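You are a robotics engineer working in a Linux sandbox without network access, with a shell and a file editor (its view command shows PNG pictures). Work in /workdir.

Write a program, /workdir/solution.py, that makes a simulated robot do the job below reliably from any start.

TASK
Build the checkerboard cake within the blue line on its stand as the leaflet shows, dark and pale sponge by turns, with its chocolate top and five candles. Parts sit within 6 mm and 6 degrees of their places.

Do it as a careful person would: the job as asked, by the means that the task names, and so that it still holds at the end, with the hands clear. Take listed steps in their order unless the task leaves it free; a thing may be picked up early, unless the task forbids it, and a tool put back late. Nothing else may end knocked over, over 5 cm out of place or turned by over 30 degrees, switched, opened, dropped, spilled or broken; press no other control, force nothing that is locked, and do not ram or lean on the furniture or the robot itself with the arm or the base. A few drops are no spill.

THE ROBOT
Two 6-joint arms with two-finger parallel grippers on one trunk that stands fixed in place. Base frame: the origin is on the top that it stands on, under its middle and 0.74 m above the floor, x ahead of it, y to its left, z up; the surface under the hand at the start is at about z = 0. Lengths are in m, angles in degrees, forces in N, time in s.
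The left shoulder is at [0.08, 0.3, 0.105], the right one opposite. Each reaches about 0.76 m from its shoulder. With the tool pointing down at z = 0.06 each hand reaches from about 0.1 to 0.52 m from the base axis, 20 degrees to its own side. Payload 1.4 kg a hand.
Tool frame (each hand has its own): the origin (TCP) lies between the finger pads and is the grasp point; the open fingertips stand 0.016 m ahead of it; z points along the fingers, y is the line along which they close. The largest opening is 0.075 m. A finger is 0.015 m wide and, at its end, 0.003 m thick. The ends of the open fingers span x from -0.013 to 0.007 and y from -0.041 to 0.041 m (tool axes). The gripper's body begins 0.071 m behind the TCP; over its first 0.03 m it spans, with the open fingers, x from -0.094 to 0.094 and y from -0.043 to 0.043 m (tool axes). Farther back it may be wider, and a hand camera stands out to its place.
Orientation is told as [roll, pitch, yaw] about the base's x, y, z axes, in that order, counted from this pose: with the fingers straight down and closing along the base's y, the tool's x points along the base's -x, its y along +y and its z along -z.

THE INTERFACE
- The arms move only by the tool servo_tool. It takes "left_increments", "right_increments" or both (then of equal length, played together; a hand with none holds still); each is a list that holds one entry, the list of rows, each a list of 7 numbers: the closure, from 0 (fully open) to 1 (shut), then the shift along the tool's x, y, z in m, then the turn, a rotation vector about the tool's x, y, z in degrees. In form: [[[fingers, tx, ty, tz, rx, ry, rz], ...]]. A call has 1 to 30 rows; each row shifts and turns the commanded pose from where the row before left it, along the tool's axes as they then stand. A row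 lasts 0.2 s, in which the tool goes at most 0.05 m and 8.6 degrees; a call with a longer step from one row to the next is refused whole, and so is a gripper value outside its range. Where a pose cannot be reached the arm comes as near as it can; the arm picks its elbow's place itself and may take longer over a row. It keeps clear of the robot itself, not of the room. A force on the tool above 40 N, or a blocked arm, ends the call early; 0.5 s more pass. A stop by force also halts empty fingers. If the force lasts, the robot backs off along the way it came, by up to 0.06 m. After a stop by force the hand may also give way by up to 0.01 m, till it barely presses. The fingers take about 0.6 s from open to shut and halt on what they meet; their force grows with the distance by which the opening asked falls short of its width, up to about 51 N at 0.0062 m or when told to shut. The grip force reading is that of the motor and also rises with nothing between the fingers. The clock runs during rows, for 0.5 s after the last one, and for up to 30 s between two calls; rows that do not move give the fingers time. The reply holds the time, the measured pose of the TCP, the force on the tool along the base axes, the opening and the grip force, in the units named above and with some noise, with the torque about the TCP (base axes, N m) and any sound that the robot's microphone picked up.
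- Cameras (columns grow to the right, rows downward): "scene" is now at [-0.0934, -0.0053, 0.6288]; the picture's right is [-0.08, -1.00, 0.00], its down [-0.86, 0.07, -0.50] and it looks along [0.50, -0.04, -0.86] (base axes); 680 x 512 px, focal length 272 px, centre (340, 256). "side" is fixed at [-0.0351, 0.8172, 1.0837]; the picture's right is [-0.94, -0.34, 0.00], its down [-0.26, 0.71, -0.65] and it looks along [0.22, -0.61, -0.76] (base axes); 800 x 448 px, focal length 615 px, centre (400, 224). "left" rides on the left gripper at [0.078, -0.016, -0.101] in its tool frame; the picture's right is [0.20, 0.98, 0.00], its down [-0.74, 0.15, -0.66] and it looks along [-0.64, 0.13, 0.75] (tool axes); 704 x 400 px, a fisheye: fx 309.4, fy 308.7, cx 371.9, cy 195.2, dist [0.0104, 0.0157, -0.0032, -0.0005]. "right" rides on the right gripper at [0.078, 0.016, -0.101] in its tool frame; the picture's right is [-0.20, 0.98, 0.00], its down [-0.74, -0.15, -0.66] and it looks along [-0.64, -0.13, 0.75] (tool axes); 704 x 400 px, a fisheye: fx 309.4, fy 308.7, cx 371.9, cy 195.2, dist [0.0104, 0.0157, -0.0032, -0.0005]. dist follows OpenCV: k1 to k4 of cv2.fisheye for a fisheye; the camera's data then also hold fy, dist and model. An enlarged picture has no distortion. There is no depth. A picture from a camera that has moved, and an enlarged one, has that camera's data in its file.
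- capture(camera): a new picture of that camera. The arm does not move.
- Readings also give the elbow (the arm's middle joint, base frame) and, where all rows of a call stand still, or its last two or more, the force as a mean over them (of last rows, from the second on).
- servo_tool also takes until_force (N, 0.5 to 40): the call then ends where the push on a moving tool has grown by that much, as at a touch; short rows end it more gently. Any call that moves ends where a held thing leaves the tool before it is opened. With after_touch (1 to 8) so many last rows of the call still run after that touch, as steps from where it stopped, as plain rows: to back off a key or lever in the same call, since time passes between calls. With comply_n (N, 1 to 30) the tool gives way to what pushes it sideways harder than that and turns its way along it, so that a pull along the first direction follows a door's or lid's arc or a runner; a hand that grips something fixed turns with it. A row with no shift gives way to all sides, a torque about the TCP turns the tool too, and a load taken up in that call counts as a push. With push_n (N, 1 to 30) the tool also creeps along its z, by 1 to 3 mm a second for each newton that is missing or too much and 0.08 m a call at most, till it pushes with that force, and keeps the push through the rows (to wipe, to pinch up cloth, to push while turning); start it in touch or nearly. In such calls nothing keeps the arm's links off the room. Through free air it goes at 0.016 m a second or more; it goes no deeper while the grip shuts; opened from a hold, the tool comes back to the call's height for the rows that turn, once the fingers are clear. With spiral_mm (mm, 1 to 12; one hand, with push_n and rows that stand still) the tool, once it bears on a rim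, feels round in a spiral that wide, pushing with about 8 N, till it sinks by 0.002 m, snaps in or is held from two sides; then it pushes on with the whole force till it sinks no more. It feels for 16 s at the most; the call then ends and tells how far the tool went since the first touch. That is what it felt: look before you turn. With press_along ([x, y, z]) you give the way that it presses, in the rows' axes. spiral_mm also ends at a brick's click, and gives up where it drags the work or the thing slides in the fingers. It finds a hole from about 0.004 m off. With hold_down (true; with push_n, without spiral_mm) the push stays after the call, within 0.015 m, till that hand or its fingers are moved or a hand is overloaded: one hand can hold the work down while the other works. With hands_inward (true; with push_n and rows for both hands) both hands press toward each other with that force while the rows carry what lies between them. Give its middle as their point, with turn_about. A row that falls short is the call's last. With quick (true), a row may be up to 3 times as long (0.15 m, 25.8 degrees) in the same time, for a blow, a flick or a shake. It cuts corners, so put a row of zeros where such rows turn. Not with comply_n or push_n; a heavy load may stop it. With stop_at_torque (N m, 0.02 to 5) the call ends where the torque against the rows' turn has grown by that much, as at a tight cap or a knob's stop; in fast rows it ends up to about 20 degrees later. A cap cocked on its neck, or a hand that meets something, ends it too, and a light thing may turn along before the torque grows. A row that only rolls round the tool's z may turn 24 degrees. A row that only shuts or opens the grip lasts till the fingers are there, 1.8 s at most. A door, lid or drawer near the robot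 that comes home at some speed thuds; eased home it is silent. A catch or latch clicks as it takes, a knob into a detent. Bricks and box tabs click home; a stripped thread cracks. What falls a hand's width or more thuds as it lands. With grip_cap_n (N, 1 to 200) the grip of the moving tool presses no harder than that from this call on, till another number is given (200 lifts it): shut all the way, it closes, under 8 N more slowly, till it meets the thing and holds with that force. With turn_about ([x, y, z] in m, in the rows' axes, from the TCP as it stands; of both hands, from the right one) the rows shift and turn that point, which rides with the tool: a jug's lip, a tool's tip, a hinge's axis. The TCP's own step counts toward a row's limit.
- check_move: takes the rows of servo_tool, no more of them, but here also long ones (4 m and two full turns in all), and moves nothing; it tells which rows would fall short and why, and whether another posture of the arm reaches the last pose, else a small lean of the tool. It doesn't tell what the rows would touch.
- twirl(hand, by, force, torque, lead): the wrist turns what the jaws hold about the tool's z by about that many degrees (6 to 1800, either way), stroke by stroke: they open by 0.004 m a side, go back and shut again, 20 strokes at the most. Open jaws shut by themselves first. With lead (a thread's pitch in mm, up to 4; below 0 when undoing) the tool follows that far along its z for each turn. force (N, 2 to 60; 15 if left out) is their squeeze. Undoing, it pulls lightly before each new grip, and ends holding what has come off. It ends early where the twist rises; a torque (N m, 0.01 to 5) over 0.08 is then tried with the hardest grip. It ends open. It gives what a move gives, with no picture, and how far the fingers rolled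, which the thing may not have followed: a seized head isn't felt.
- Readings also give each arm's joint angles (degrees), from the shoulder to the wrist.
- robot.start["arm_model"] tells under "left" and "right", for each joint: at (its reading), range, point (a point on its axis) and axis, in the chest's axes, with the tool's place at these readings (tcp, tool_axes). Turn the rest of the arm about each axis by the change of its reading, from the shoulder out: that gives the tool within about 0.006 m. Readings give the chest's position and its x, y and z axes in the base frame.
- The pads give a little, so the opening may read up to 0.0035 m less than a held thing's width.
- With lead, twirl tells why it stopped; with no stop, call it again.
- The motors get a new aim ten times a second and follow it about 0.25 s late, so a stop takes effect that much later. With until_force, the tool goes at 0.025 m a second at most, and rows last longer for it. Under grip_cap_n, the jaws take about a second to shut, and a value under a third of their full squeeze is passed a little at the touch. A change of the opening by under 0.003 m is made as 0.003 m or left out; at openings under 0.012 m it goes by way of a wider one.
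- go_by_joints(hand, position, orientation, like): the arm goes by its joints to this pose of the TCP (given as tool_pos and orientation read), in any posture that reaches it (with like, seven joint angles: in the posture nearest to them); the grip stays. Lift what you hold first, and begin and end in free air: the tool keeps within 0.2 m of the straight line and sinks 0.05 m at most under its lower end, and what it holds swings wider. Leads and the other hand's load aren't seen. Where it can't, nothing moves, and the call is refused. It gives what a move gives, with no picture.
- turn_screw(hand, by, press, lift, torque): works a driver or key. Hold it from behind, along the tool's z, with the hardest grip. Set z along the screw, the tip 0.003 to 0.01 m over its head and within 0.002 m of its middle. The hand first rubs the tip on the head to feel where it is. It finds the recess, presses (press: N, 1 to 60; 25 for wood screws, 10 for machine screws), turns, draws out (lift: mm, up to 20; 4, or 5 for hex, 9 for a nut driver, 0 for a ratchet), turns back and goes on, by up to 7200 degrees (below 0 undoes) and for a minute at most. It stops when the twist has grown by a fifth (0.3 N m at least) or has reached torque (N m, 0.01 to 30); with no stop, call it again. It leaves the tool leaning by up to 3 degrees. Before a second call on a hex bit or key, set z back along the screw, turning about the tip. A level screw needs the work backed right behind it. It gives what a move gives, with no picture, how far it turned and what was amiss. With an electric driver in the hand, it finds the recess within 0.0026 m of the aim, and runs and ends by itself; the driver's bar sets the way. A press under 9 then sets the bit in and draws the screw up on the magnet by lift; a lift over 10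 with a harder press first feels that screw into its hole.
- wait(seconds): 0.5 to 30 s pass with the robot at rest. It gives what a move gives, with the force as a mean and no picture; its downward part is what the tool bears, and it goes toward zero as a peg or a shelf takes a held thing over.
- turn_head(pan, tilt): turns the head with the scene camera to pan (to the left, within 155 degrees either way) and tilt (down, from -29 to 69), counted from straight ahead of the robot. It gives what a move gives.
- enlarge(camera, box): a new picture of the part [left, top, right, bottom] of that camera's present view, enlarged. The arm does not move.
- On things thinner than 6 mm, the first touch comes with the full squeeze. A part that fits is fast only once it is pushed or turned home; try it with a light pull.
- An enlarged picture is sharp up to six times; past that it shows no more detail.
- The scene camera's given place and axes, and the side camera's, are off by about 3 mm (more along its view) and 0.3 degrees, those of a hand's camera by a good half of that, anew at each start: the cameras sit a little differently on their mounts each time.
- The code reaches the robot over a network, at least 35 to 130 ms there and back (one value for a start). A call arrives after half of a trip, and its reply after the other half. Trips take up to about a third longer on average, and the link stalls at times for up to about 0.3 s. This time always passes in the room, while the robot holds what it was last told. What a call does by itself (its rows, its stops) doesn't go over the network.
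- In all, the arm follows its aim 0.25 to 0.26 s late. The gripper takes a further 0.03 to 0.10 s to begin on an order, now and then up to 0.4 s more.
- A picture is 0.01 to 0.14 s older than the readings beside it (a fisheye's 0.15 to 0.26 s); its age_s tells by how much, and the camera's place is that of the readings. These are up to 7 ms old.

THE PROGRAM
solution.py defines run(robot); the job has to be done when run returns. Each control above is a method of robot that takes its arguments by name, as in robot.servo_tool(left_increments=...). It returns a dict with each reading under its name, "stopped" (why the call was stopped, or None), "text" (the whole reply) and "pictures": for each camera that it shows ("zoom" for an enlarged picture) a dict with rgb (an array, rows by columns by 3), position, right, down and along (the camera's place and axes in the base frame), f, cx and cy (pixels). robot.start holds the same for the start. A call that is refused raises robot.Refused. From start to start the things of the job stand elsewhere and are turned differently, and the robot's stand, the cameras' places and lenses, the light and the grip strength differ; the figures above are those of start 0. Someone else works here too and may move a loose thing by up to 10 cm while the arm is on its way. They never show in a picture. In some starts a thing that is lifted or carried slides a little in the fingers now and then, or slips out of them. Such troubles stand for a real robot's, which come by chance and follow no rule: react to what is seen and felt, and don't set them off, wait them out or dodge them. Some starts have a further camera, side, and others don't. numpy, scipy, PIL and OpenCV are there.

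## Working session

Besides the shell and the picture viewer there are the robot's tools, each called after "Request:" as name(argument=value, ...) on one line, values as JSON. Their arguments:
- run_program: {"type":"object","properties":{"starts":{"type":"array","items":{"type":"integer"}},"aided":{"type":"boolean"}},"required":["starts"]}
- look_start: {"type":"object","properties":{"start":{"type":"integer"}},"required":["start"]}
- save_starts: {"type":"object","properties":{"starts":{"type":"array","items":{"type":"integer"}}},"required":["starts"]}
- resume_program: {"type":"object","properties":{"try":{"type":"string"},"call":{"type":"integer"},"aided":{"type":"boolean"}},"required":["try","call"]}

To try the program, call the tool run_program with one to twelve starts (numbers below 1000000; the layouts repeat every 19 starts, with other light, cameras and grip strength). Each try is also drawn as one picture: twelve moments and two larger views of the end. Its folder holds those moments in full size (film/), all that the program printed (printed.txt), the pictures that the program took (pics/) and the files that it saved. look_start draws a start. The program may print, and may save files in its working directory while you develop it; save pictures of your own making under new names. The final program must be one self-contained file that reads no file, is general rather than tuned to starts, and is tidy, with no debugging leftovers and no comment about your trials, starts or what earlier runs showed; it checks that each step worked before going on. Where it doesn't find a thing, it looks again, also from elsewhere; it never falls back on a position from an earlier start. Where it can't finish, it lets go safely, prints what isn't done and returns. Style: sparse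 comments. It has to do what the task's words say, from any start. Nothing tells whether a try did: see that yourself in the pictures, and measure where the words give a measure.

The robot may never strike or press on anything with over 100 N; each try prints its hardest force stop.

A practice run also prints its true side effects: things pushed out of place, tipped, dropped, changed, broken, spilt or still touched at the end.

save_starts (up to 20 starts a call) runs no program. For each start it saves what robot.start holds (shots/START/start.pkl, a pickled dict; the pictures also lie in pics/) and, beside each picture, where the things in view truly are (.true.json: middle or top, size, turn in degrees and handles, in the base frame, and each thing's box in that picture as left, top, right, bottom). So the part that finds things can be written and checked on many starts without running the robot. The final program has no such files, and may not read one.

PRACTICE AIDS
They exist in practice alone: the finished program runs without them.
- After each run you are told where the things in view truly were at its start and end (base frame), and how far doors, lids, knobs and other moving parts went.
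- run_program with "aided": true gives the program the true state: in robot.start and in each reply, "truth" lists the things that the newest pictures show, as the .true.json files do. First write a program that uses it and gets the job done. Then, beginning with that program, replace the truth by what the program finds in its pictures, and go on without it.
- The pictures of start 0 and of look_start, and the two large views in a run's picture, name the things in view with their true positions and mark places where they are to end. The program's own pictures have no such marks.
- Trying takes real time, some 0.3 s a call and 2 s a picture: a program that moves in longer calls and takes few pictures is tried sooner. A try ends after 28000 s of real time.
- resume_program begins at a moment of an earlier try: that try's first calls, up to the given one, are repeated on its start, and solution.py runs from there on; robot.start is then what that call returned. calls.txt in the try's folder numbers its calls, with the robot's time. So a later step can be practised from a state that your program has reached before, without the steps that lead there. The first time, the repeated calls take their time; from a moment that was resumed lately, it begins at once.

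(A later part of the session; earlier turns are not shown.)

```bash
cd /workdir && ls -la . src dev runs && cat build.py && cat src/a_geom.py src/b_vision.py
```

```text
.:
total 128
drwxr-xr-x  8 agent agent  4096 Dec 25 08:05 .
drwxr-xr-x 22 root  root   4096 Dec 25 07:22 ..
-rw-r--r--  1 agent agent   607 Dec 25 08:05 build.py
drwxr-xr-x  3 agent agent  4096 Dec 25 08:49 dev
drwxr-xr-x  2 agent agent  4096 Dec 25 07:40 pics
drwxr-xr-x 22 agent agent  4096 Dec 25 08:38 runs
drwxr-xr-x 21 agent agent  4096 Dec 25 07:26 shots
-rw-r--r--  1 agent agent 51679 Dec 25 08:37 solution.py
drwxr-xr-x  2 agent agent  4096 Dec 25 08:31 src
drwxr-xr-x  3 agent agent  4096 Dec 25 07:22 start0
-rw-r--r--  1 agent agent 31357 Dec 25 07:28 starts.txt
-rw-r--r--  1 agent agent   910 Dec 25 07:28 v2.py
-rw-r--r--  1 agent agent   956 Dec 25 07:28 view_starts.py

dev:
total 332
drwxr-xr-x 3 agent agent   4096 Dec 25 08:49 .
drwxr-xr-x 8 agent agent   4096 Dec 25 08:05 ..
drwxr-xr-x 2 agent agent   4096 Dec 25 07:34 __pycache__
-rw-r--r-- 1 agent agent    803 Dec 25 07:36 an1.py
-rw-r--r-- 1 agent agent    510 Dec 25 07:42 an2.py
-rw-r--r-- 1 agent agent    727 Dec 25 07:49 an3.py
-rwxr-xr-x 1 agent agent    348 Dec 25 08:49 brief.sh
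-rw-r--r-- 1 agent agent    819 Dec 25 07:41 col.py
-rw-r--r-- 1 agent agent   1658 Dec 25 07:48 col2.py
-rw-r--r-- 1 agent agent   1062 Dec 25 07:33 devlog.py
-rw-r--r-- 1 agent agent  10748 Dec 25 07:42 disc.pkl
-rw-r--r-- 1 agent agent   2886 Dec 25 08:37 hooks.py
-rw-r--r-- 1 agent agent   1508 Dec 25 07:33 kin.py
-rw-r--r-- 1 agent agent   2067 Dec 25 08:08 lib.py
-rw-r--r-- 1 agent agent    362 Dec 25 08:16 m.py
-rw-r--r-- 1 agent agent   3402 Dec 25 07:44 meas.py
-rw-r--r-- 1 agent agent   1778 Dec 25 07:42 meas2.py
-rw-r--r-- 1 agent agent   1243 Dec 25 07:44 meas3.py
-rw-r--r-- 1 agent agent   1353 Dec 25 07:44 meas4.py
-rw-r--r-- 1 agent agent    761 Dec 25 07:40 mont.py
-rw-r--r-- 1 agent agent   1101 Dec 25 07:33 mot0.py
-rw-r--r-- 1 agent agent 190808 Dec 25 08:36 pale.pkl
-rw-r--r-- 1 agent agent   1389 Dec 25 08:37 replay.py
-rw-r--r-- 1 agent agent    377 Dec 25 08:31 sub.py
-rw-r--r-- 1 agent agent    884 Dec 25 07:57 t1.py
-rw-r--r-- 1 agent agent   1417 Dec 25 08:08 t2.py
-rw-r--r-- 1 agent agent   1139 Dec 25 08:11 t3.py
-rw-r--r-- 1 agent agent    889 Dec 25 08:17 t4.py
-rw-r--r-- 1 agent agent   1937 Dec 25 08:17 t5.py
-rw-r--r-- 1 agent agent    389 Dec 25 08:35 t6.py
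-rw-r--r-- 1 agent agent   1587 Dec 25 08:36 t7.py
-rw-r--r-- 1 agent agent   1819 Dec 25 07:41 vis0.py
-rw-r--r-- 1 agent agent   2189 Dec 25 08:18 x_grip.py
-rw-r--r-- 1 agent agent    357 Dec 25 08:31 x_layer.py
-rw-r--r-- 1 agent agent    872 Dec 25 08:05 x_survey.py

runs:
total 88
drwxr-xr-x 22 agent agent 4096 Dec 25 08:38 .
drwxr-xr-x  8 agent agent 4096 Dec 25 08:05 ..
drwxr-xr-x  4 agent agent 4096 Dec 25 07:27 002_start0
drwxr-xr-x  4 agent agent 4096 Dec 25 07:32 003_start0
drwxr-xr-x  4 agent agent 4096 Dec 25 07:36 004_start0
drwxr-xr-x  4 agent agent 4096 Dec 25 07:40 005_start0
drwxr-xr-x  4 agent agent 4096 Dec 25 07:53 006_start0
drwxr-xr-x  4 agent agent 4096 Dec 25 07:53 006_start3
drwxr-xr-x  4 agent agent 4096 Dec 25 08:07 007_start1
drwxr-xr-x  4 agent agent 4096 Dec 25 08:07 007_start12
drwxr-xr-x  4 agent agent 4096 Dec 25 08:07 007_start14
drwxr-xr-x  4 agent agent 4096 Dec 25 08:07 007_start17
drwxr-xr-x  4 agent agent 4096 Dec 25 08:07 007_start18
drwxr-xr-x  4 agent agent 4096 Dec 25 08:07 007_start6
drwxr-xr-x  4 agent agent 4096 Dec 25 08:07 007_start8
drwxr-xr-x  4 agent agent 4096 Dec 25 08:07 007_start9
drwxr-xr-x  4 agent agent 4096 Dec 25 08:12 008_start6
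drwxr-xr-x  4 agent agent 4096 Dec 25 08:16 009_start6
drwxr-xr-x  4 agent agent 4096 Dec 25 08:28 010_start5
drwxr-xr-x  4 agent agent 4096 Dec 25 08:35 011_start0
drwxr-xr-x  4 agent agent 4096 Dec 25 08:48 012_start0
drwxr-xr-x  4 agent agent 4096 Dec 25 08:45 012_start17

src:
total 68
drwxr-xr-x 2 agent agent  4096 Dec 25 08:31 .
drwxr-xr-x 8 agent agent  4096 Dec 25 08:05 ..
-rw-r--r-- 1 agent agent  5397 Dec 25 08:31 a_geom.py
-rw-r--r-- 1 agent agent 16040 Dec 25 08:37 b_vision.py
-rw-r--r-- 1 agent agent  9432 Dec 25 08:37 c_arm.py
-rw-r--r-- 1 agent agent  8399 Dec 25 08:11 d_table.py
-rw-r--r-- 1 agent agent  9157 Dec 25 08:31 e_baker.py
import glob, sys, re
parts = [open(f).read().strip('\n') for f in sorted(glob.glob('/workdir/src/[a-y]_*.py'))]
mode = sys.argv[1] if len(sys.argv) > 1 else 'final'
if mode == 'final':
    text = '\n\n\n'.join(parts + [open('/workdir/src/z_run.py').read().strip('\n')]) + '\n'
    text = ''.join(l for l in text.splitlines(True) if not l.rstrip().endswith('#dev'))
else:
    text = '\n\n\n'.join(parts + [open('/workdir/dev/hooks.py').read(), open(f'/workdir/dev/{mode}.py').read()])
open('/workdir/solution.py', 'w').write(text)
compile(text, 'solution.py', 'exec'); print(mode, text.count('\n'), 'lines')
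"""Builds the checkerboard cake: three sponge layers, the chocolate top and five candles.

The head camera maps the table. Every grasp and every placement is then measured in the hand camera by fitting
the parts' known shapes to their edges, because the arms' readings are too coarse for the fits between the parts.
"""
from collections import namedtuple

import cv2
import numpy as np
from scipy.ndimage import gaussian_filter1d, maximum_filter
from scipy.optimize import least_squares
from scipy.spatial.transform import Rotation

UP = np.array([0., 0., 1.])
DOWN = np.diag([-1., 1., -1.])
BOARD_Z, RACK_Z, PLATE_Z = 0.014, 0.019, 0.054
LAYER, BEVEL = 0.026, 0.002
SPONGE = {'large': (0.0487, 0.072), 'small': (0.0245, 0.0474), 'round': (0., 0.0234)}
LINE_R, PLATE_R = 0.0767, 0.096
DISC_R, DISC_H, KNOB_R, KNOB_H = 0.073, 0.004, 0.0194, 0.0202
HOLE_R, HOLE_H = 0.0044, 0.0182
HOLES = np.array([[0.055 * np.cos(a), 0.055 * np.sin(a), HOLE_H] for a in np.arange(5) * 0.4 * np.pi])
CANDLE_R, CANDLE_L = 0.0039, 0.064

# Upright tubes (x, y, inner radius, outer radius, foot, top) that make up each thing.
TUBES = {kind: [(0, 0, r, R, BEVEL, LAYER - BEVEL), (0, 0, r and r + BEVEL, R - BEVEL, 0, LAYER)]
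         for kind, (r, R) in SPONGE.items()}
TUBES['stand'] = [(0, 0, 0, PLATE_R, BOARD_Z - PLATE_Z, 0)]
TUBES['top'] = [(0, 0, 0, DISC_R, 0, DISC_H), (0, 0, 0, KNOB_R, 0, KNOB_H), (0, 0, 0, 0.008, 0, KNOB_H + 0.004)]
TUBES['top'] += [(x, y, 0, r, 0, h) for x, y, _ in HOLES for r, h in ((0.013, 0.011), (0.008, HOLE_H))]
TUBES['candle'] = [(0, 0, 0, CANDLE_R, 0, CANDLE_L + 0.003)]
TUBES['post'] = [(0, 0, 0, 0.045, 0, 0.15)]


class Trouble(Exception):
    """A step did not work."""


def norm(v):
    return np.linalg.norm(v, axis=-1)


def unit(v):
    return v / np.maximum(norm(v), 1e-12)[..., None]


def ramp(x, lo, hi):
    return np.clip((x - lo) / (hi - lo), 0, 1)


def wrap(degrees, period=360):
    return (degrees + period / 2) % period - period / 2


def turn(v):
    return Rotation.from_rotvec(v).as_matrix()


def turn_vector(R):
    return Rotation.from_matrix(R).as_rotvec()


def angle(a, b):
    return np.degrees(np.arctan2(norm(np.cross(a, b)), np.dot(a, b)))


def align(a, b):
    """The smallest rotation that takes direction a to direction b."""
    return turn(unit(np.cross(a, b)) * np.radians(angle(a, b)))


def heading(v):
    return np.degrees(np.arctan2(v[1], v[0]))


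def attitude(yaw, lean):
    """Tool axes, with the fingers leaning away from the hand's camera."""
    return Rotation.from_euler('yz', [-lean, yaw], degrees=True).as_matrix() @ DOWN


class Pose:
    def __init__(self, p, R=np.eye(3)):
        self.p, self.R = np.array(p, float), np.array(R, float)

    def __mul__(self, other):
        return Pose(self.at(other.p), self.R @ other.R)

    @property
    def axis(self):
        return self.R[:, 2]

    def at(self, points):
        return self.p + np.asarray(points) @ self.R.T

    def local(self, points):
        return (np.asarray(points) - self.p) @ np.linalg.inv(self.R).T

    def inverse(self):
        return Pose(-self.p @ self.R, self.R.T)

    def shifted(self, step):
        return Pose(self.p + step, self.R)

    def spun(self, degrees):
        return Pose(self.p, self.R @ turn(UP * np.radians(degrees)))

    def towards(self, other, share):
        return Pose(self.p + share * (other.p - self.p), self.R @ turn(share * turn_vector(self.R.T @ other.R)))


class Thing:
    """A part, with the pose of the middle of its foot (for the stand: of its plate)."""

    def __init__(self, kind, tone, pose):
        self.kind, self.tone, self.pose = kind, tone, pose

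    def __str__(self):
        return f'{self.tone} {self.kind}' if self.tone else self.kind

    def put(self, pose):
        return Thing(self.kind, self.tone, pose)

    @property
    def radius(self):
        return TUBES[self.kind][0][3]

    def gap(self, points):
        """Distance of each point from the thing."""
        P = self.pose.local(points)
        x, y, r, R, z0, z1 = np.array(TUBES[self.kind]).T
        rho = np.hypot(P[..., :1] - x, P[..., 1:2] - y)
        side = np.maximum(rho - R, np.where(r > 0, r - rho, -1))
        along = np.maximum(P[..., 2:] - z1, z0 - P[..., 2:])
        return (np.hypot(np.maximum(side, 0), np.maximum(along, 0)) + np.minimum(np.maximum(side, along), 0)).min(-1)

    def hides(self, points, eye, slack=0.0004):
        P = self.pose.local(points)
        d = self.pose.local(eye) - P
        dz = np.where(abs(d[:, 2]) < 1e-9, 1e-9, d[:, 2])
        hidden = np.zeros(len(P), bool)
        for x, y, r, R, z0, z1 in TUBES[self.kind]:
            a, b = (z0 + slack - P[:, 2]) / dz, (z1 - slack - P[:, 2]) / dz
            t0, t1 = np.clip(np.minimum(a, b), 0, 1), np.clip(np.maximum(a, b), 0, 1)
            o, e = P[:, :2] - [x, y], d[:, :2]
            nearest = np.clip(-(o * e).sum(1) / ((e * e).sum(1) + 1e-12), t0, t1)
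            rho = [norm(o + e * t[:, None]) for t in (nearest, t0, t1)]
            hidden |= (t1 > t0) & (rho[0] < R - slack) & (np.maximum(rho[1], rho[2]) > r + slack * (r > 0))
        return hidden

    def hull(self):
        a = np.linspace(0, 2 * np.pi, 8 if self.kind == 'candle' else 32, endpoint=False)
        _, _, _, R, z0, z1 = TUBES[self.kind][0]
        return self.pose.at(np.vstack([np.c_[R * np.cos(a), R * np.sin(a), z + 0 * a] for z in (z0, z1)]))


# ---------------------------------------------------------------- vision

class View:
    """One picture with its camera's pose and colour cues."""

    def __init__(self, picture, gain=np.ones(3), pose=None):
        self.rgb, self.gain = np.asarray(picture['rgb']), gain
        self.pose = pose or camera_pose(picture)
        self.eye = self.pose.p
        self.f = np.array([picture['f'], picture.get('fy', picture['f'])])
        self.centre = np.array([picture['cx'], picture['cy']]) - 0.5
        self.dist = picture['dist'] if picture.get('model') == 'fisheye' else None
        self.image = cv2.GaussianBlur(self.rgb.astype(np.float32), (0, 0), 0.7)
        self.free = np.zeros(self.rgb.shape[:2], np.uint8)
        self.free[3:-3, 3:-3] = 1
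        if self.dist is not None:
            rows, cols = np.indices(self.free.shape)
            self.free[np.hypot(cols - self.centre[0], rows - self.centre[1]) > 1.11 * self.f[0]] = 0
        self.cues = None
        self.number = Log.me.pic if Log.me else 0  #dev

    def project(self, points):
        q = self.pose.local(points)
        if self.dist is None:
            return q[..., :2] / np.maximum(q[..., 2:], 1e-3) * self.f + self.centre
        r = np.maximum(norm(q[..., :2]), 1e-9)
        a = np.arctan2(r, q[..., 2])
        return q[..., :2] * (a * np.polyval([*self.dist[::-1], 1], a * a) / r)[..., None] * self.f + self.centre

    def rays(self, uv):
        m = (np.asarray(uv, float) - self.centre) / self.f
        r = np.maximum(norm(m), 1e-9)
        a = np.arctan(r) if self.dist is None else r
        for _ in range(0 if self.dist is None else 8):
            a = r / np.polyval([*self.dist[::-1], 1], a * a)
        return np.concatenate([m * (np.sin(a) / r)[..., None], np.cos(a)[..., None]], -1) @ self.pose.R.T

    def cover(self, blocks, margin=0.002):
        """Marks what lies behind these convex blocks as unseen."""
        for block in blocks:
            if self.pose.local(block)[:, 2].min() > 0.01:
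                hull = cv2.convexHull(np.int32(np.clip(self.project(block), -9000, 9000)))
                cv2.fillConvexPoly(self.free, hull, 0)
                width = 2 * margin * self.f[0] / norm(block.mean(0) - self.eye)
                cv2.polylines(self.free, [hull], True, 0, int(np.clip(width, 1, 60)))

    def seen(self, uv):
        return sample(self.free, uv, cv2.INTER_NEAREST) > 0

    def cue(self, name):
        if self.cues is None:
            image = cv2.GaussianBlur(self.image, (0, 0), 0.7) * np.float32(self.gain)
            L, A, B = cv2.split(cv2.cvtColor(np.clip(image / 255, 0, 1), cv2.COLOR_RGB2Lab))
            r, g, b = cv2.split(np.log(image + 6))
            self.cues = {'dark': ramp(r - g - 0.55 * (g - b), 0.09, 0.18) * ramp(L, 50, 42) * ramp(g - b, -0.02, 0.08),
                         'pale': ramp(2 * g - r - b, 0.18, 0.32) * ramp(L, 6, 16),
                         'pink': ramp(A - 1.2 * B, 6, 12) * ramp(A, 12, 17),
                         'blue': ramp(b - r, -0.05, 0.2),
                         'line': np.float32(2.5) * (b - r),
                         'shade': np.float32(-1.2) * g}
        return self.cues[name]


def camera_pose(picture):
    u, _, vt = np.linalg.svd(np.array([picture['right'], picture['down'], picture['along']], float).T)
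    return Pose(picture['position'], u @ vt)


def sample(image, uv, how=cv2.INTER_LINEAR):
    flat = np.float32(uv).reshape(-1, 2)
    padded = np.zeros((len(flat) // 512 + 1, 512, 2), np.float32)
    padded.reshape(-1, 2)[:len(flat)] = flat
    values = cv2.remap(image, padded, None, how, borderMode=cv2.BORDER_REPLICATE)
    return values.reshape(-1, *image.shape[2:])[:len(flat)].reshape(np.shape(uv)[:-1] + image.shape[2:])


def ground_points(x, y, z):
    X, Y = np.meshgrid(x, y, indexing='ij')
    return np.stack([X, Y, np.full(X.shape, z)], -1)


def white_balance(view, y):
    """Gains that bring the wood around this part of the table to a standard colour."""
    uv = view.project(ground_points(np.arange(0.22, 0.52, 0.004), np.arange(y - 0.3, y + 0.3, 0.004), BOARD_Z))
    c = sample(view.image, uv)[view.seen(uv)] + 1
    red, yellow = np.log(c[:, 0] / c[:, 1]), np.log(c[:, 1] / c[:, 2])
    wood = c[(c[:, 1] > 120) & (c[:, 0] < 245) & (yellow > 0.18) & (yellow < 0.47) & (red > 0) & (red < 0.4)]
    if len(wood) < 100:
        return view.gain
    gain = np.array([190, 160, 118]) / np.median(wood, 0)
    return gain / gain[1]


def spokes(count):
    a = np.linspace(0, 2 * np.pi, count, endpoint=False)
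    return np.c_[np.cos(a), np.sin(a), 0 * a]


def contour(profile, eye, count):
    """Points, tangents and outward directions where a turned (r, z) profile is seen against what lies behind."""
    u = spokes(count)
    profile = np.array(profile, float)
    faces = unit((np.roll(profile, -1, 0) - profile)[:, ::-1] * [1, -1])
    found = []
    for (r, z), before, after in zip(profile, np.roll(faces, 1, 0), faces):
        P = r * u + z * UP
        m, n = before[0] * u + before[1] * UP, after[0] * u + after[1] * UP
        edge = (((eye - P) * m).sum(1) * ((eye - P) * n).sum(1) < 0) & (r > 0)
        found.append(np.stack([P, np.cross(UP, u), m + n], 1)[edge])
    return np.concatenate(found)


def circle(centre, r, count):
    u = spokes(count)
    return np.stack([centre + r * u, np.cross(UP, u), u], 1)


def flanks(r, heights, eye):
    d = max(norm(eye[:2]), 1.01 * r)
    a = np.arctan2(eye[1], eye[0]) + np.array([1, -1]) * np.arccos(r / d)
    return np.array([[r * u + z * UP, UP, u] for u in np.c_[np.cos(a), np.sin(a), [0, 0]] for z in heights])


def outline(thing, eye):
    """The thing's edges in its own axes, as (colour cue, edges)."""
    if thing.kind == 'stand':
        return [('line', circle(0 * UP, LINE_R, 150))]
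    if thing.kind == 'top':
        knob = contour([(0, DISC_H), (KNOB_R, DISC_H), (KNOB_R, KNOB_H), (0, KNOB_H)], eye, 48)
        disc = contour([(0, 0), (DISC_R, 0), (DISC_R, DISC_H), (0, DISC_H)], eye, 90)
        return [('shade', np.concatenate([disc] + [circle(h, HOLE_R, 20) for h in HOLES])),
                ('pink', np.concatenate([knob, flanks(KNOB_R, np.linspace(0.007, 0.018, 6), eye)]))]
    if thing.kind == 'candle':
        ends = contour([(0, 0), (CANDLE_R, 0), (CANDLE_R, CANDLE_L), (0, CANDLE_L)], eye, 32)
        return [('blue', np.concatenate([ends, flanks(CANDLE_R, np.linspace(0.002, CANDLE_L - 0.002, 70), eye)]))]
    r, R = SPONGE[thing.kind]
    b, h = BEVEL, LAYER
    inner = [(r + b, h), (r, h - b), (r, b), (r + b, 0)] if r else [(0, h), (0, 0)]
    edges = contour([(R - b, 0), (R, b), (R, h - b), (R - b, h)] + inner, eye, 96)
    return [(thing.tone, np.concatenate([edges, flanks(R, np.linspace(0.005, h - 0.005, 5), eye)]))]


def find_edges(view, cue, uv, out, reach, scale):
    """Offset along `out` of the best edge near each point, and how clear it is."""
    width = np.clip(0.0026 * np.median(scale), 2.5, 12) if cue == 'line' else 2.5
    k = int(round(2 * width))
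    t = np.arange(-np.ceil(reach.max() + width + 2), np.ceil(reach.max() + width + 2) + 0.1, 0.5)
    path = uv[:, None] + out[:, None] * t[:, None]
    member = gaussian_filter1d(sample(view.cue(cue), path), 1.5, axis=1)
    inside, outside = np.roll(member, k, 1), np.roll(member, -k, 1)
    if cue == 'line':
        member = gaussian_filter1d(member, 0.3 * k, axis=1)
        clear = np.clip(member - np.maximum(inside, outside), 0, 1)
        peak = member - (inside + outside) / 2
        score = clear
    else:
        clear = np.clip(inside - outside, 0, 1)
        peak = norm(gaussian_filter1d(sample(view.image, path), 1.4, axis=1, order=1))
        score = np.sqrt(peak) * (0.02 + clear)
    score = score * (abs(t) <= reach[:, None]) * np.exp(-0.5 * (t / reach[:, None]) ** 2) * view.seen(path)
    n, i = np.arange(len(uv)), np.clip(score.argmax(1), 1, len(t) - 2)
    for _ in range(3):
        i = np.clip(i + (peak[n, i + 1] > peak[n, i]) * 1 - (peak[n, i - 1] > peak[n, i]), 1, len(t) - 2)
    a, b, c = peak[n, i - 1], peak[n, i], peak[n, i + 1]
    return t[i] + 0.25 * np.clip((a - c) / np.minimum(a - 2 * b + c, -1e-9), -2, 2), ramp(clear[n, i], 0.08, 0.4)


def match(view, things, others, reach):
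    """Visible edge points of the things, each with the picture's edge that belongs to it."""
    rows = []
    for thing in things:
        for cue, edges in outline(thing, thing.pose.local(view.eye)):
            P, along, away = thing.pose.at(edges[:, 0]), edges[:, 1] @ thing.pose.R.T, edges[:, 2] @ thing.pose.R.T
            uv = view.project(P)
            shown = view.seen(uv) & (view.pose.local(P)[:, 2] > 0.02)
            for other in (*things, *others):
                shown &= ~other.hides(P, view.eye)
            if not shown.any():
                continue
            P, along, away, uv = P[shown], along[shown], away[shown], uv[shown]
            out = unit(view.project(P + 1e-4 * along) - uv)[:, ::-1] * [1, -1]
            out *= np.sign(((view.project(P + 1e-4 * away) - uv) * out).sum(1, keepdims=True))
            scale = view.f[0] / norm(P - view.eye)
            offset, clear = find_edges(view, cue, uv, out, np.maximum(reach * scale, 1.5), scale)
            rows.append(np.c_[P, uv + out * offset[:, None], out, clear, scale])
    return np.concatenate(rows) if rows else np.zeros((0, 9))


def squashed(jaws, share):
    """The map that shrinks a soft thing to this share of its size along the line on which the jaws close."""
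    return jaws * Pose(0 * UP, np.diag([1, share, 1])) * jaws.inverse()


class Fit:
    """Moves things as one body till their edges lie on those of the pictures.

    `shift` (m) and `tilt` (degrees) say how far the first thing may be from where it was thought to be.
    A soft thing that is held in `jaws` looks squashed to about the share `squash`, which is fitted too.
    """

    def __init__(self, views, things, others=(), shift=0.01, tilt=5., reaches=(0.008, 0.005, 0.003, 0.0015, 0.001),
                 jaws=None, squash=1.):
        keep_fit(self, views, things, others, shift, tilt, reaches, jaws, squash)  #dev
        start = things[0].pose
        spin = 10. if things[0].kind == 'top' else 0.01
        sigma = np.r_[shift * np.ones(3), np.radians([tilt, tilt, spin]), 0.05]
        x = np.zeros(7)
        self.things, self.quality, self.count, self.spread = things, 0., 0, np.ones(7)

        def motion(x, shown=True):
            moved = start * Pose(x[:3], turn(x[3:6])) * start.inverse()
            return squashed(jaws, squash + x[6]) * moved if jaws and shown else moved

        def misses(x):
            uv = np.concatenate([view.project(motion(x).at(P)) for view, P in zip(views, points)])
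            return ((uv - data[:, 3:5]) * data[:, 5:7]).sum(1)

        for reach in reaches:
            found = [match(view, [thing.put(motion(x) * thing.pose) for thing in things], others, reach) for view in views]
            data, points = np.concatenate(found), [motion(x).local(rows[:, :3]) for rows in found]
            if len(data) < 12:
                return
            noise = np.maximum(0.5, 0.25 * reach * data[:, 8])
            for _ in range(5):
                e = misses(x)
                J = np.array([misses(x + 1e-6 * step) - e for step in np.eye(7)]).T / 1e-6
                w = data[:, 7] / (1 + (e / noise) ** 2) / (2 * noise) ** 2
                information = J.T @ (J * w[:, None]) + np.diag(sigma ** -2.)
                x = x - np.linalg.solve(information, J.T @ (w * e) + x / sigma ** 2)
        self.things, self.squash = [thing.put(motion(x, False) * thing.pose) for thing in things], squash + x[6]
        good = data[:, 7] * (abs(misses(x)) < np.maximum(1., 0.0005 * data[:, 8]))
        self.quality, self.count = good.mean(), good.sum()
        self.spread = np.sqrt(np.diag(np.linalg.inv(information)))

    @property
    def pose(self):
        return self.things[0].pose


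def candidates(view, kind, tone, centre, span, foot, most=4):
    """Places on a level where the picture shows something like this thing, the best first."""
    cue, R, low, high = {'stand': ('blue', LINE_R, 0, 0), 'top': ('pink', KNOB_R, DISC_H, KNOB_H)}.get(kind) or (
        tone, SPONGE[kind][1], 0, LAYER)
    z, cell, step, band = foot + (low + high) / 2, 0.0015, 0.003, 0.005
    corner = centre[:2] - span - R - 0.05
    size = 2 * (span + R + 0.05)
    uv = view.project(ground_points(*(c + np.arange(0, size, cell) for c in corner), z))
    seen = np.float32(view.seen(uv))
    member = sample(view.cue(cue), uv) * seen
    C = ground_points(*(c + np.arange(-span, span, step) for c in centre[:2]), z)[..., :2]
    shear = (C - view.eye[:2]) / max(view.eye[2] - z, 0.02) * (high - low) / 2
    if kind == 'stand':
        member = cv2.GaussianBlur(cv2.dilate(member, np.ones((4, 4))), (0, 0), 1)
    total, shown = 0, 0
    for u in spokes(24)[:, :2]:
        rim = C + R * u + shear * np.sign(shear @ u)[..., None] - corner
        inner, outer = (((rim + k * band * u) / cell)[..., ::-1] for k in ((0, 2.5) if kind == 'stand' else (-1, 1)))
        both = sample(seen, inner) * sample(seen, outer)
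        total, shown = total + both * (sample(member, inner) - sample(member, outer)), shown + both
    score = gaussian_filter1d(gaussian_filter1d(total / np.maximum(shown, 12), 1, axis=0), 1, axis=1)
    peaks = np.argwhere((score == maximum_filter(score, 9)) & (score > 0.25))
    return sorted(((score[i, j], np.r_[C[i, j], foot]) for i, j in peaks), key=lambda c: -c[0])[:most]


def top_turn(view, pose):
    """The pose turned so that its rosettes lie on the bright spots."""
    options = [pose * Pose(0 * UP, turn(UP * np.radians(a))) for a in range(-36, 36, 3)]
    dots = np.concatenate([h + 0.008 * spokes(8) - 0.005 * UP for h in HOLES])
    uvs = [view.project(option.at(dots)) for option in options]
    return options[int(np.argmax([(sample(view.image[..., 1], uv) * view.seen(uv)).sum() for uv in uvs]))]


def detect(view, kind, tone, centre, span, feet, others=(), most=4):
    """All things of this kind within `span` of `centre` that stand on one of these levels, the clearest first."""
    found = []
    for _, p in sorted((c for z in feet for c in candidates(view, kind, tone, centre, span, z, most)),
                       key=lambda c: -c[0])[:most + len(feet) - 1]:
        pose = top_turn(view, Pose(p)) if kind == 'top' else Pose(p)
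        fit = Fit([view], [Thing(kind, tone, pose)], others, 0.015, 10. if kind == 'small' else 4.,
                  (0.012, 0.008, 0.005, 0.003, 0.002, 0.0015, 0.001))
        if fit.quality > 0.5 and fit.count > 30:
            found.append(fit)
    found.sort(key=lambda fit: -fit.quality)
    return [a for i, a in enumerate(found) if all(norm(a.pose.p - b.pose.p) > 0.03 for b in found[:i])]




def upright_candles(view, centre, span, foot):
    """Upright candles whose feet are at this height, as (score, thing), the clearest first."""
    C = ground_points(*(c + np.arange(-span, span, 0.0015) for c in centre[:2]), foot)
    across = unit(np.cross(UP, C - view.eye))
    blue = cv2.GaussianBlur(view.cue('blue'), (0, 0), 1)

    def mean(heights, offset=0.):
        uv = view.project((C + offset * across)[..., None, :] + np.outer(heights, UP))
        return (sample(blue, uv) * view.seen(uv)).mean(-1)

    body = np.linspace(0.012, CANDLE_L, 24)
    beyond = np.r_[np.linspace(-0.016, -0.004, 4), CANDLE_L + np.linspace(0.008, 0.02, 4)]
    score = mean(body, 0.0015) + mean(body, -0.0015) - mean(body, 0.008) - mean(body, -0.008) - mean(beyond)
    score = np.minimum(score, 3 * np.minimum(mean(body[:12]), mean(body[12:])))
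    peaks = np.argwhere((score == maximum_filter(score, 25)) & (score > 0.45))
    return sorted(((score[i, j], Thing('candle', None, Pose(C[i, j]))) for i, j in peaks), key=lambda c: -c[0])


def levelled(pose, eye, z):
    """The pose made level and slid along the line of sight to this height."""
    ray = pose.p - eye
    return Pose(pose.p + ray * (z - pose.p[2]) / ray[2], align(pose.axis, UP) @ pose.R)
```

```bash
cd /workdir && cat src/c_arm.py src/d_table.py
```

```text
# ---------------------------------------------------------------- arms

SHOULDER, LINKS, ELBOW = (0.02, 0.105), np.array([0.264, 0.2523, 0.074]), 13.75
WRIST = np.array([-0.044, 0, -0.1663])
LIMITS = np.array([[-125, -70, 30, -80, -70, -112], [125, 110, 168, 83, 70, 112]])
SHAKE = np.outer([0.4, -0.35, 0.3, -0.25, 0.2, -0.15, 0.1, 0], [1, 1, -1.3, 1.5, 1.5, 1.5])
OPEN = 0.0755
# Cuts through a finger: place along the tool's z, extent along x, thickness.
FINGER = [(0.016, -0.004, 0.007, 0.003), (0., -0.013, 0.007, 0.006), (-0.03, -0.03, 0.004, 0.018),
          (-0.05, -0.055, 0., 0.028), (-0.07, -0.085, -0.002, 0.028)]
PAD = np.array([0.001, 0, 0.011])
# How far off the readings may be: joints (degrees), the arm's foot, the camera's place (m) and its aim (degrees).
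DOUBT = np.array([1, 1, 1.5, 3, 3, 3] + [0.004] * 3 + [0.0015] * 3 + [0.2] * 3)


def skeleton(q):
    """Shoulder, elbow, forearm's end and wrist, from the arm's foot."""
    slopes = np.radians(np.cumsum(q[1:4]) - [0, ELBOW, 0])
    r = np.cumsum(np.r_[SHOULDER[0], LINKS * np.sin(slopes)])
    z = np.cumsum(np.r_[SHOULDER[1], LINKS * np.cos(slopes)])
    return np.c_[r * np.cos(np.radians(q[0])), r * np.sin(np.radians(q[0])), z]


def forward(q):
    R = turn(UP * np.radians(q[0])) @ Rotation.from_euler('YXZ', [sum(q[1:4]) - 180, *q[4:]], True).as_matrix() @ DOWN
    return Pose(skeleton(q)[-1] - R @ WRIST, R)


def inverse(pose):
    wrist = pose.at(WRIST)
    swing = heading(wrist)
    pitch, yaw, roll = Rotation.from_matrix(turn(-UP * np.radians(swing)) @ pose.R @ DOWN).as_euler('YXZ', True)
    a, b, c = LINKS
    r = norm(wrist[:2]) + c * np.sin(np.radians(pitch)) - SHOULDER[0]
    z = wrist[2] + c * np.cos(np.radians(pitch)) - SHOULDER[1]
    bend = np.arccos(np.clip((r * r + z * z - a * a - b * b) / (2 * a * b), -1, 1))
    shoulder = np.degrees(np.arctan2(r, z) - np.arctan2(b * np.sin(bend), a + b * np.cos(bend)))
    elbow = np.degrees(bend) + ELBOW
    return np.array([swing, shoulder, elbow, 180 + pitch - shoulder - elbow, yaw, roll])


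def box(xs, ys, zs):
    return np.array([[x, y, z] for z in zs for x in xs for y in ys], float)


def hand_blocks(width):
    """Convex blocks that make up the fingers and the gripper's body, in the tool's axes."""
    blocks = []
    for side in (1, -1):
        cuts = [box((x0, x1), side * (width / 2 + np.array([0, t])), [z]) for z, x0, x1, t in FINGER]
        blocks += [np.vstack(pair) for pair in zip(cuts, cuts[1:])]
    half = max(0.045, width / 2 + 0.03)
    return blocks + [box((-0.094, 0.006), (-half, half), (-0.1, -0.066))]


class Arm:
    """One arm, with a model of how its true pose differs from its readings."""

    def __init__(self, robot, side):
        self.robot, self.side = robot, side
        self.foot = np.r_[np.add(robot.start['arm_model'][side]['point'][0], robot.start['chest position'])[:2], 0]
        self.error, self.sightings = np.zeros(len(DOUBT)), []
        self.closure, self.held, self.squash = 0., None, 1.
        self.read(robot.start)
        self.aim, self.sent, self.slack = self.q, self.q, np.zeros(6)
        self.mount = forward(self.q).shifted(self.foot).inverse() * camera_pose(robot.start['pictures'][side])
        self.gain = white_balance(View(robot.start['pictures'][side]), self.pose.p[1])

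    def read(self, reply):
        R = Rotation.from_euler('xyz', reply[f'{self.side}_orientation'], True).as_matrix() @ DOWN
        self.q = inverse(Pose(reply[f'{self.side}_tool_pos'] - self.foot, R))
        self.width = reply[f'{self.side}_width']

    def tool(self, q, error=None):
        error = self.error if error is None else error
        return forward(q + error[:6]).shifted(self.foot + error[6:9])

    def camera(self, q, error=None):
        error = self.error if error is None else error
        return self.tool(q, error) * self.mount * Pose(error[9:12], turn(np.radians(error[12:])))

    @property
    def pose(self):
        return self.tool(self.q)

    def solve(self, pose, spare=0.):
        """The joint readings that put the tool there, or None."""
        q = inverse(pose.shifted(-self.foot - self.error[6:9])) - self.error[:6]
        return q if (q > LIMITS[0] + spare).all() and (q < LIMITS[1] - spare).all() else None

    def points(self, width):
        """Points on the fingers, the body and the camera, in the tool's axes."""
        blocks = hand_blocks(width)
        stalk = np.linspace([0, 0, -0.09], self.mount.p, 5)
        camera = self.mount.at(box((-0.015, 0.015), (-0.015, 0.015), (-0.028, 0.002)))
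        return np.vstack([np.linspace(b[:4], b[4:], 3).reshape(-1, 3) for b in blocks] + [stalk, camera])

    def blocks(self):
        joints = np.vstack([0 * UP, skeleton(self.q + self.error[:6])]) + self.foot
        cube = box(*[(-0.02, 0.02)] * 3)
        links = [np.vstack([a + cube, b + cube]) for a, b in zip(joints, [*joints[1:], self.pose.at(WRIST * [1, 0, 0.6])])]
        return links + [self.pose.at(b) for b in (*hand_blocks(self.width), self.points(self.width)[-13:])]

    def look(self, box=None):
        reply = self.robot.enlarge(camera=self.side, box=box) if box else self.robot.capture(camera=self.side)
        picture = reply['pictures']['zoom' if box else self.side]
        self.q = inverse((camera_pose(picture) * self.mount.inverse()).shifted(-self.foot))
        view = View(picture, self.gain, self.camera(self.q))
        view.cover([self.pose.at(block) for block in hand_blocks(self.width)])
        return view

    def learn(self, view, fit, place):
        """Refines the model with a level thing that was seen here and is known to lie at `place`."""
        self.sightings.append((self.q, view.pose.inverse() * fit.pose, place, 0.006 + 3 * fit.spread[3:5].max()))

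        def misses(x):
            rows = []
            for q, seen, true, tilt in self.sightings:
                pose = self.camera(q, x * DOUBT) * seen
                rows += [(pose.p - true) / [0.002, 0.002, 0.0015], pose.axis[:2] / tilt]
            rows = np.concatenate(rows)
            return np.r_[rows / (1 + rows ** 2 / 9) ** 0.3, x]

        self.error = least_squares(misses, self.error / DOUBT, max_nfev=12).x * DOUBT

    def play(self, path, **options):
        """Runs through these joint angles, one a row, and comes to rest."""
        self.aim = path[-1]
        path = np.array([*path, self.aim, self.aim]) - self.slack
        for part in np.split(path, range(30, len(path), 30)):
            poses = [forward(q) for q in (self.sent, *part)]
            steps = [a.inverse() * b for a, b in zip(poses, poses[1:])]
            rows = [[self.closure, *s.p.tolist(), *np.degrees(turn_vector(s.R)).tolist()] for s in steps]
            reply = self.robot.servo_tool(**{f'{self.side}_increments': [rows]}, **options)
            self.read(reply)
            self.sent = part[-1]
            if reply['stopped']:
                self.aim, self.sent, self.slack = self.q, self.q, np.zeros(6)
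                raise Trouble(f'the {self.side} arm was stopped: {reply["stopped"]}')

    def steps(self, goals, pace):
        """Rows from the present aim through these joint angles, at most `pace` metres each."""
        path = [self.aim]
        for goal in goals:
            poses = [forward(q) for q in np.linspace(path[-1], goal, 7)]
            rate = max(max(norm(b.p - a.p) / pace, norm(turn_vector(a.R.T @ b.R)) / min(4 * pace, 0.13))
                       for a, b in zip(poses, poses[1:]))
            path += list(np.linspace(path[-1], goal, int(6 * rate) + 2)[1:])
        return path[1:]

    def line(self, goal, pace=0.012):
        start = self.tool(self.aim)
        count = int(norm(goal.p - start.p) / 0.02) + 1
        goals = [self.solve(start.towards(goal, share), -2) for share in np.linspace(0, 1, count + 1)[1:]]
        if any(q is None for q in goals):
            raise Trouble(f'the {self.side} hand cannot reach its goal')
        return self.steps(goals, pace)

    def move(self, goal, pace=0.012):
        self.play(self.line(goal, pace))

    def settle(self, goal, pace=0.012, strength=1.):
        """Moves in a line and ends with a fading shake, which frees the joints from their friction."""
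        path = self.line(goal, pace)
        self.play([*path, *(path[-1] + strength * SHAKE)])
        self.slack = np.clip(self.slack + 0.4 * (self.q - self.aim), -1.5, 1.5)

    def raised(self, q, level):
        """The same pose at this height, leaning out as far as the reach demands."""
        pose = self.tool(q)
        out = unit((pose.p - self.foot) * [1, 1, 0])
        for lean in np.radians(np.arange(0, 60, 2.)):
            p = np.r_[pose.p[:2], max(level, pose.p[2])] - 0.1 * lean * out * (norm(pose.p - self.foot) > 0.4)
            lifted = self.solve(Pose(p, turn(lean * np.cross(out, UP)) @ pose.R), -2)
            if lifted is not None:
                return lifted
        return q

    def fingers(self, width, force=None):
        """Opens or shuts the fingers and waits till they stand still."""
        self.closure = float(np.clip(1 - width / OPEN, 0, 1))
        for _ in range(4):
            before = self.width
            rows = {f'{self.side}_increments': [[[self.closure, 0, 0, 0, 0, 0, 0]] * 4]}
            self.read(self.robot.servo_tool(**rows, **({'grip_cap_n': force} if force else {})))
            if min(abs(self.width - before), abs(self.width - width)) < 0.0012:
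                break
# ---------------------------------------------------------------- the table

LAYERS = [[('large', a), ('small', b), ('round', a)] for a, b in (('dark', 'pale'), ('pale', 'dark'), ('dark', 'pale'))]
PARTS = [*LAYERS[0], *LAYERS[1], *LAYERS[2], ('top', None)] + [('candle', None)] * 5


class Table:
    """Keeps the map of the table and moves the arms over it."""

    def __init__(self, robot):
        self.robot = robot
        self.arms = [Arm(robot, side) for side in ('right', 'left')]
        self.head = robot.start['pictures']['scene']
        self.gain = white_balance(View(self.head), 0.)
        self.loose, self.cake, self.mapped = [], [], {}
        self.posts = [Thing('post', None, Pose(p)) for p in (0 * UP, *(arm.foot for arm in self.arms))]

    @property
    def stand(self):
        return self.cake[0]

    def others(self, *skip):
        return [thing for thing in self.loose + self.cake if thing not in skip]

    def room(self, points, *skip):
        """The least distance of these points from the board, the leaflet and all things but the skipped ones."""
        x, _, z = points.T
        middle = self.stand.pose.p[0] if self.cake else 0.42
        gaps = [z.min(), np.hypot(np.maximum(middle - 0.21 - x, 0), np.maximum(z - BOARD_Z, 0)).min(),
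                (middle + np.minimum(0.13 + 0.55 * z, 0.2) - x).min()]
        for thing in self.others(*skip) + self.posts:
            near = points[norm(points[:, :2] - thing.pose.p[:2]) < thing.radius + 0.08]
            gaps += [thing.gap(near).min()] if len(near) else []
        return min(gaps)

    def travel(self, arm, goal, margin=0.02):
        """Takes the hand to these joint angles, over whatever lies between."""
        points = arm.points(arm.width)
        if arm.held:
            points = np.vstack([points, arm.held.hull()])
        low = min(arm.tool(q).p[2] for q in (arm.aim, goal))
        best = None
        for level in np.arange(low, 0.32, 0.015):
            ends = [arm.raised(q, level) for q in (arm.aim, goal)]
            count = int(abs(ends[1] - ends[0]).max() / 2) + 2
            gap = min(self.room(arm.tool(q).at(points)) for q in np.linspace(*ends, count))
            if best is None or gap > best[0]:
                best = gap, ends
            if gap >= margin:
                break
        arm.play(arm.steps([*best[1], goal], 0.02 if arm.held else 0.035))

    def park(self, arm, swing=40., reach=0.27):
        """Holds the hand high, turned outward by `swing` degrees."""
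        swing *= np.sign(arm.foot[1])
        pose = Pose(arm.foot, turn(UP * np.radians(swing))) * Pose([reach, 0, 0.23], attitude(0, 38))
        goal = arm.solve(pose, -2)
        if abs(goal - arm.aim).max() > 6:
            self.travel(arm, goal, 0.04 if self.cake else 0.15)

    def scene(self, centre, span):
        """An enlarged picture from the head of the place within `span` of `centre`."""
        ray = centre - self.head['position']
        self.robot.turn_head(pan=float(heading(ray)), tilt=float(min(angle(ray, ray * [1, 1, 0]), 68)))
        half = min(self.head['f'] * span / norm(ray), 330)
        cx, cy = self.head['cx'], self.head['cy']
        box = [int(v) for v in (cx - half, cy - 0.75 * half, cx + half, cy + 0.75 * half)]
        view = View(self.robot.enlarge(camera='scene', box=box)['pictures']['zoom'], self.gain)
        view.cover([block for arm in self.arms for block in arm.blocks()])
        return view

    def missing(self):
        wanted = PARTS[len(self.cake) - 1:]
        for thing in self.loose:
            wanted.remove((thing.kind, thing.tone))
        return wanted

    def find_stand(self):
        for swing in (40, 0, -30):
            for arm in self.arms:
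                self.park(arm, swing)
            for y in (-0.15, 0.15, -0.45, 0.45):
                centre = np.array([0.38, y, PLATE_Z])
                view = self.scene(centre, 0.28)
                for fit in detect(view, 'stand', None, centre, 0.25, [PLATE_Z]):
                    if fit.quality > 0.7 and fit.count > 100:
                        self.cake = [fit.things[0].put(levelled(fit.pose, view.eye, PLATE_Z))]
                        self.gain = white_balance(view, y)
                        return
        raise Trouble('the stand is nowhere to be seen')

    def scan(self, centre):
        """The loose parts in one picture from the head, as (score, thing)."""
        view = self.scene(centre, 0.28)
        view.cover([thing.hull() for thing in self.cake])
        found = []
        for kind, tone in set(PARTS[len(self.cake) - 1:]):
            if kind == 'candle':
                found += [(100 * score, thing) for score, thing in upright_candles(view, centre, 0.25, RACK_Z)]
                continue
            for fit in detect(view, kind, tone, centre, 0.25, [BOARD_Z], self.cake):
                pose = fit.pose
                if angle(pose.axis, UP) < 5:
                    pose = levelled(pose, view.eye, BOARD_Z if pose.p[0] > self.stand.pose.p[0] - 0.2 else 0.)
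                if self.room(pose.p[None] + 0.03 * UP) > 0 and abs(fit.pose.p[2] - 0.015) < 0.035:
                    found.append((fit.quality * fit.count * (2 if kind == 'round' else 1), fit.things[0].put(pose)))
        return found

    def survey(self):
        """Maps the loose parts anew, moving the arms out of the line of sight till all have been seen well."""
        self.loose, found = [], []
        for arm in self.arms:
            self.park(arm)
        rounds = [(None, 0, 0, y) for y in (0, 0.3, -0.3)]
        rounds += [(arm, *place, np.sign(arm.foot[1]) * 0.3) for arm in self.arms for place in ((-50, 0.42), (0, 0.27))]
        for index, (arm, swing, reach, y) in enumerate(rounds):
            if arm:
                self.park(arm, swing, reach)
            self.loose = []
            found += self.scan(np.array([0.32, self.stand.pose.p[1] + y, 0.02]))
            weakest = 1000
            for score, thing in sorted(found, key=lambda f: -f[0]):
                apart = all(norm((thing.pose.p - other.pose.p)[:2]) > 0.7 * max(thing.radius + other.radius, 0.03)
                            for other in self.loose)
                if apart and (thing.kind, thing.tone) in self.missing():
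                    self.loose.append(thing)
                    weakest = min(weakest, score)
            note('survey', index, len(self.missing()), weakest)  #dev
            if not self.missing() and weakest > 60:
                break
        for arm in self.arms:
            self.park(arm)
        for t in self.loose: note(' ', t, t.pose.p * 1e3, angle(t.pose.axis, UP), miss(t))  #dev

    def calibrate(self, arm):
        """Compares what the hand's camera sees of the larger things with the map, from several poses."""
        marks = [self.stand] + [thing for thing in self.loose if thing.kind != 'candle' and thing.pose.axis[2] > 0.9999]
        large = sorted((mark for mark in marks if mark.radius > 0.06), key=lambda m: norm(m.pose.p - arm.foot))
        height = max(0.16, max(thing.hull()[:, 2].max() for thing in self.cake) + 0.07)
        for mark, twist in [(mark, twist) for mark in large[:3] for twist in (-25, 25)]:
            ray = (mark.pose.p - arm.foot) * [1, 1, 0]
            p = arm.foot + unit(ray) * np.clip(norm(ray) - 0.03, 0.28, 0.43) + height * UP
            goals = [arm.solve(Pose(p, attitude(heading(ray) + twist, lean))) for lean in range(16, 50, 4)]
            self.travel(arm, next(q for q in goals if q is not None), 0.045)
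            view = arm.look()
            span = 0.025 if len(arm.sightings) > 3 else 0.06
            for thing in marks:
                if angle(thing.pose.p - view.eye, view.pose.axis) < 40:
                    feet = thing.pose.p[2] + np.array([0, -0.25, 0.25]) * span
                    fits = detect(view, thing.kind, thing.tone, thing.pose.p, span, feet, self.others(thing), 1)
                    if fits and fits[0].quality > 0.6 and fits[0].count > 50:
                        arm.learn(view, fits[0], thing.pose.p)
                        note('  learn', thing, fits[0].quality, fits[0].count, (fits[0].pose.p - thing.pose.p) * 1e3, np.degrees(fits[0].pose.axis[:2]))  #dev
        note('calibrated', arm.side, arm.error * np.repeat([1, 1e3, 1], [6, 6, 3]))  #dev
        if len(arm.sightings) < 3:
            raise Trouble(f'the {arm.side} hand camera does not find the parts')
```

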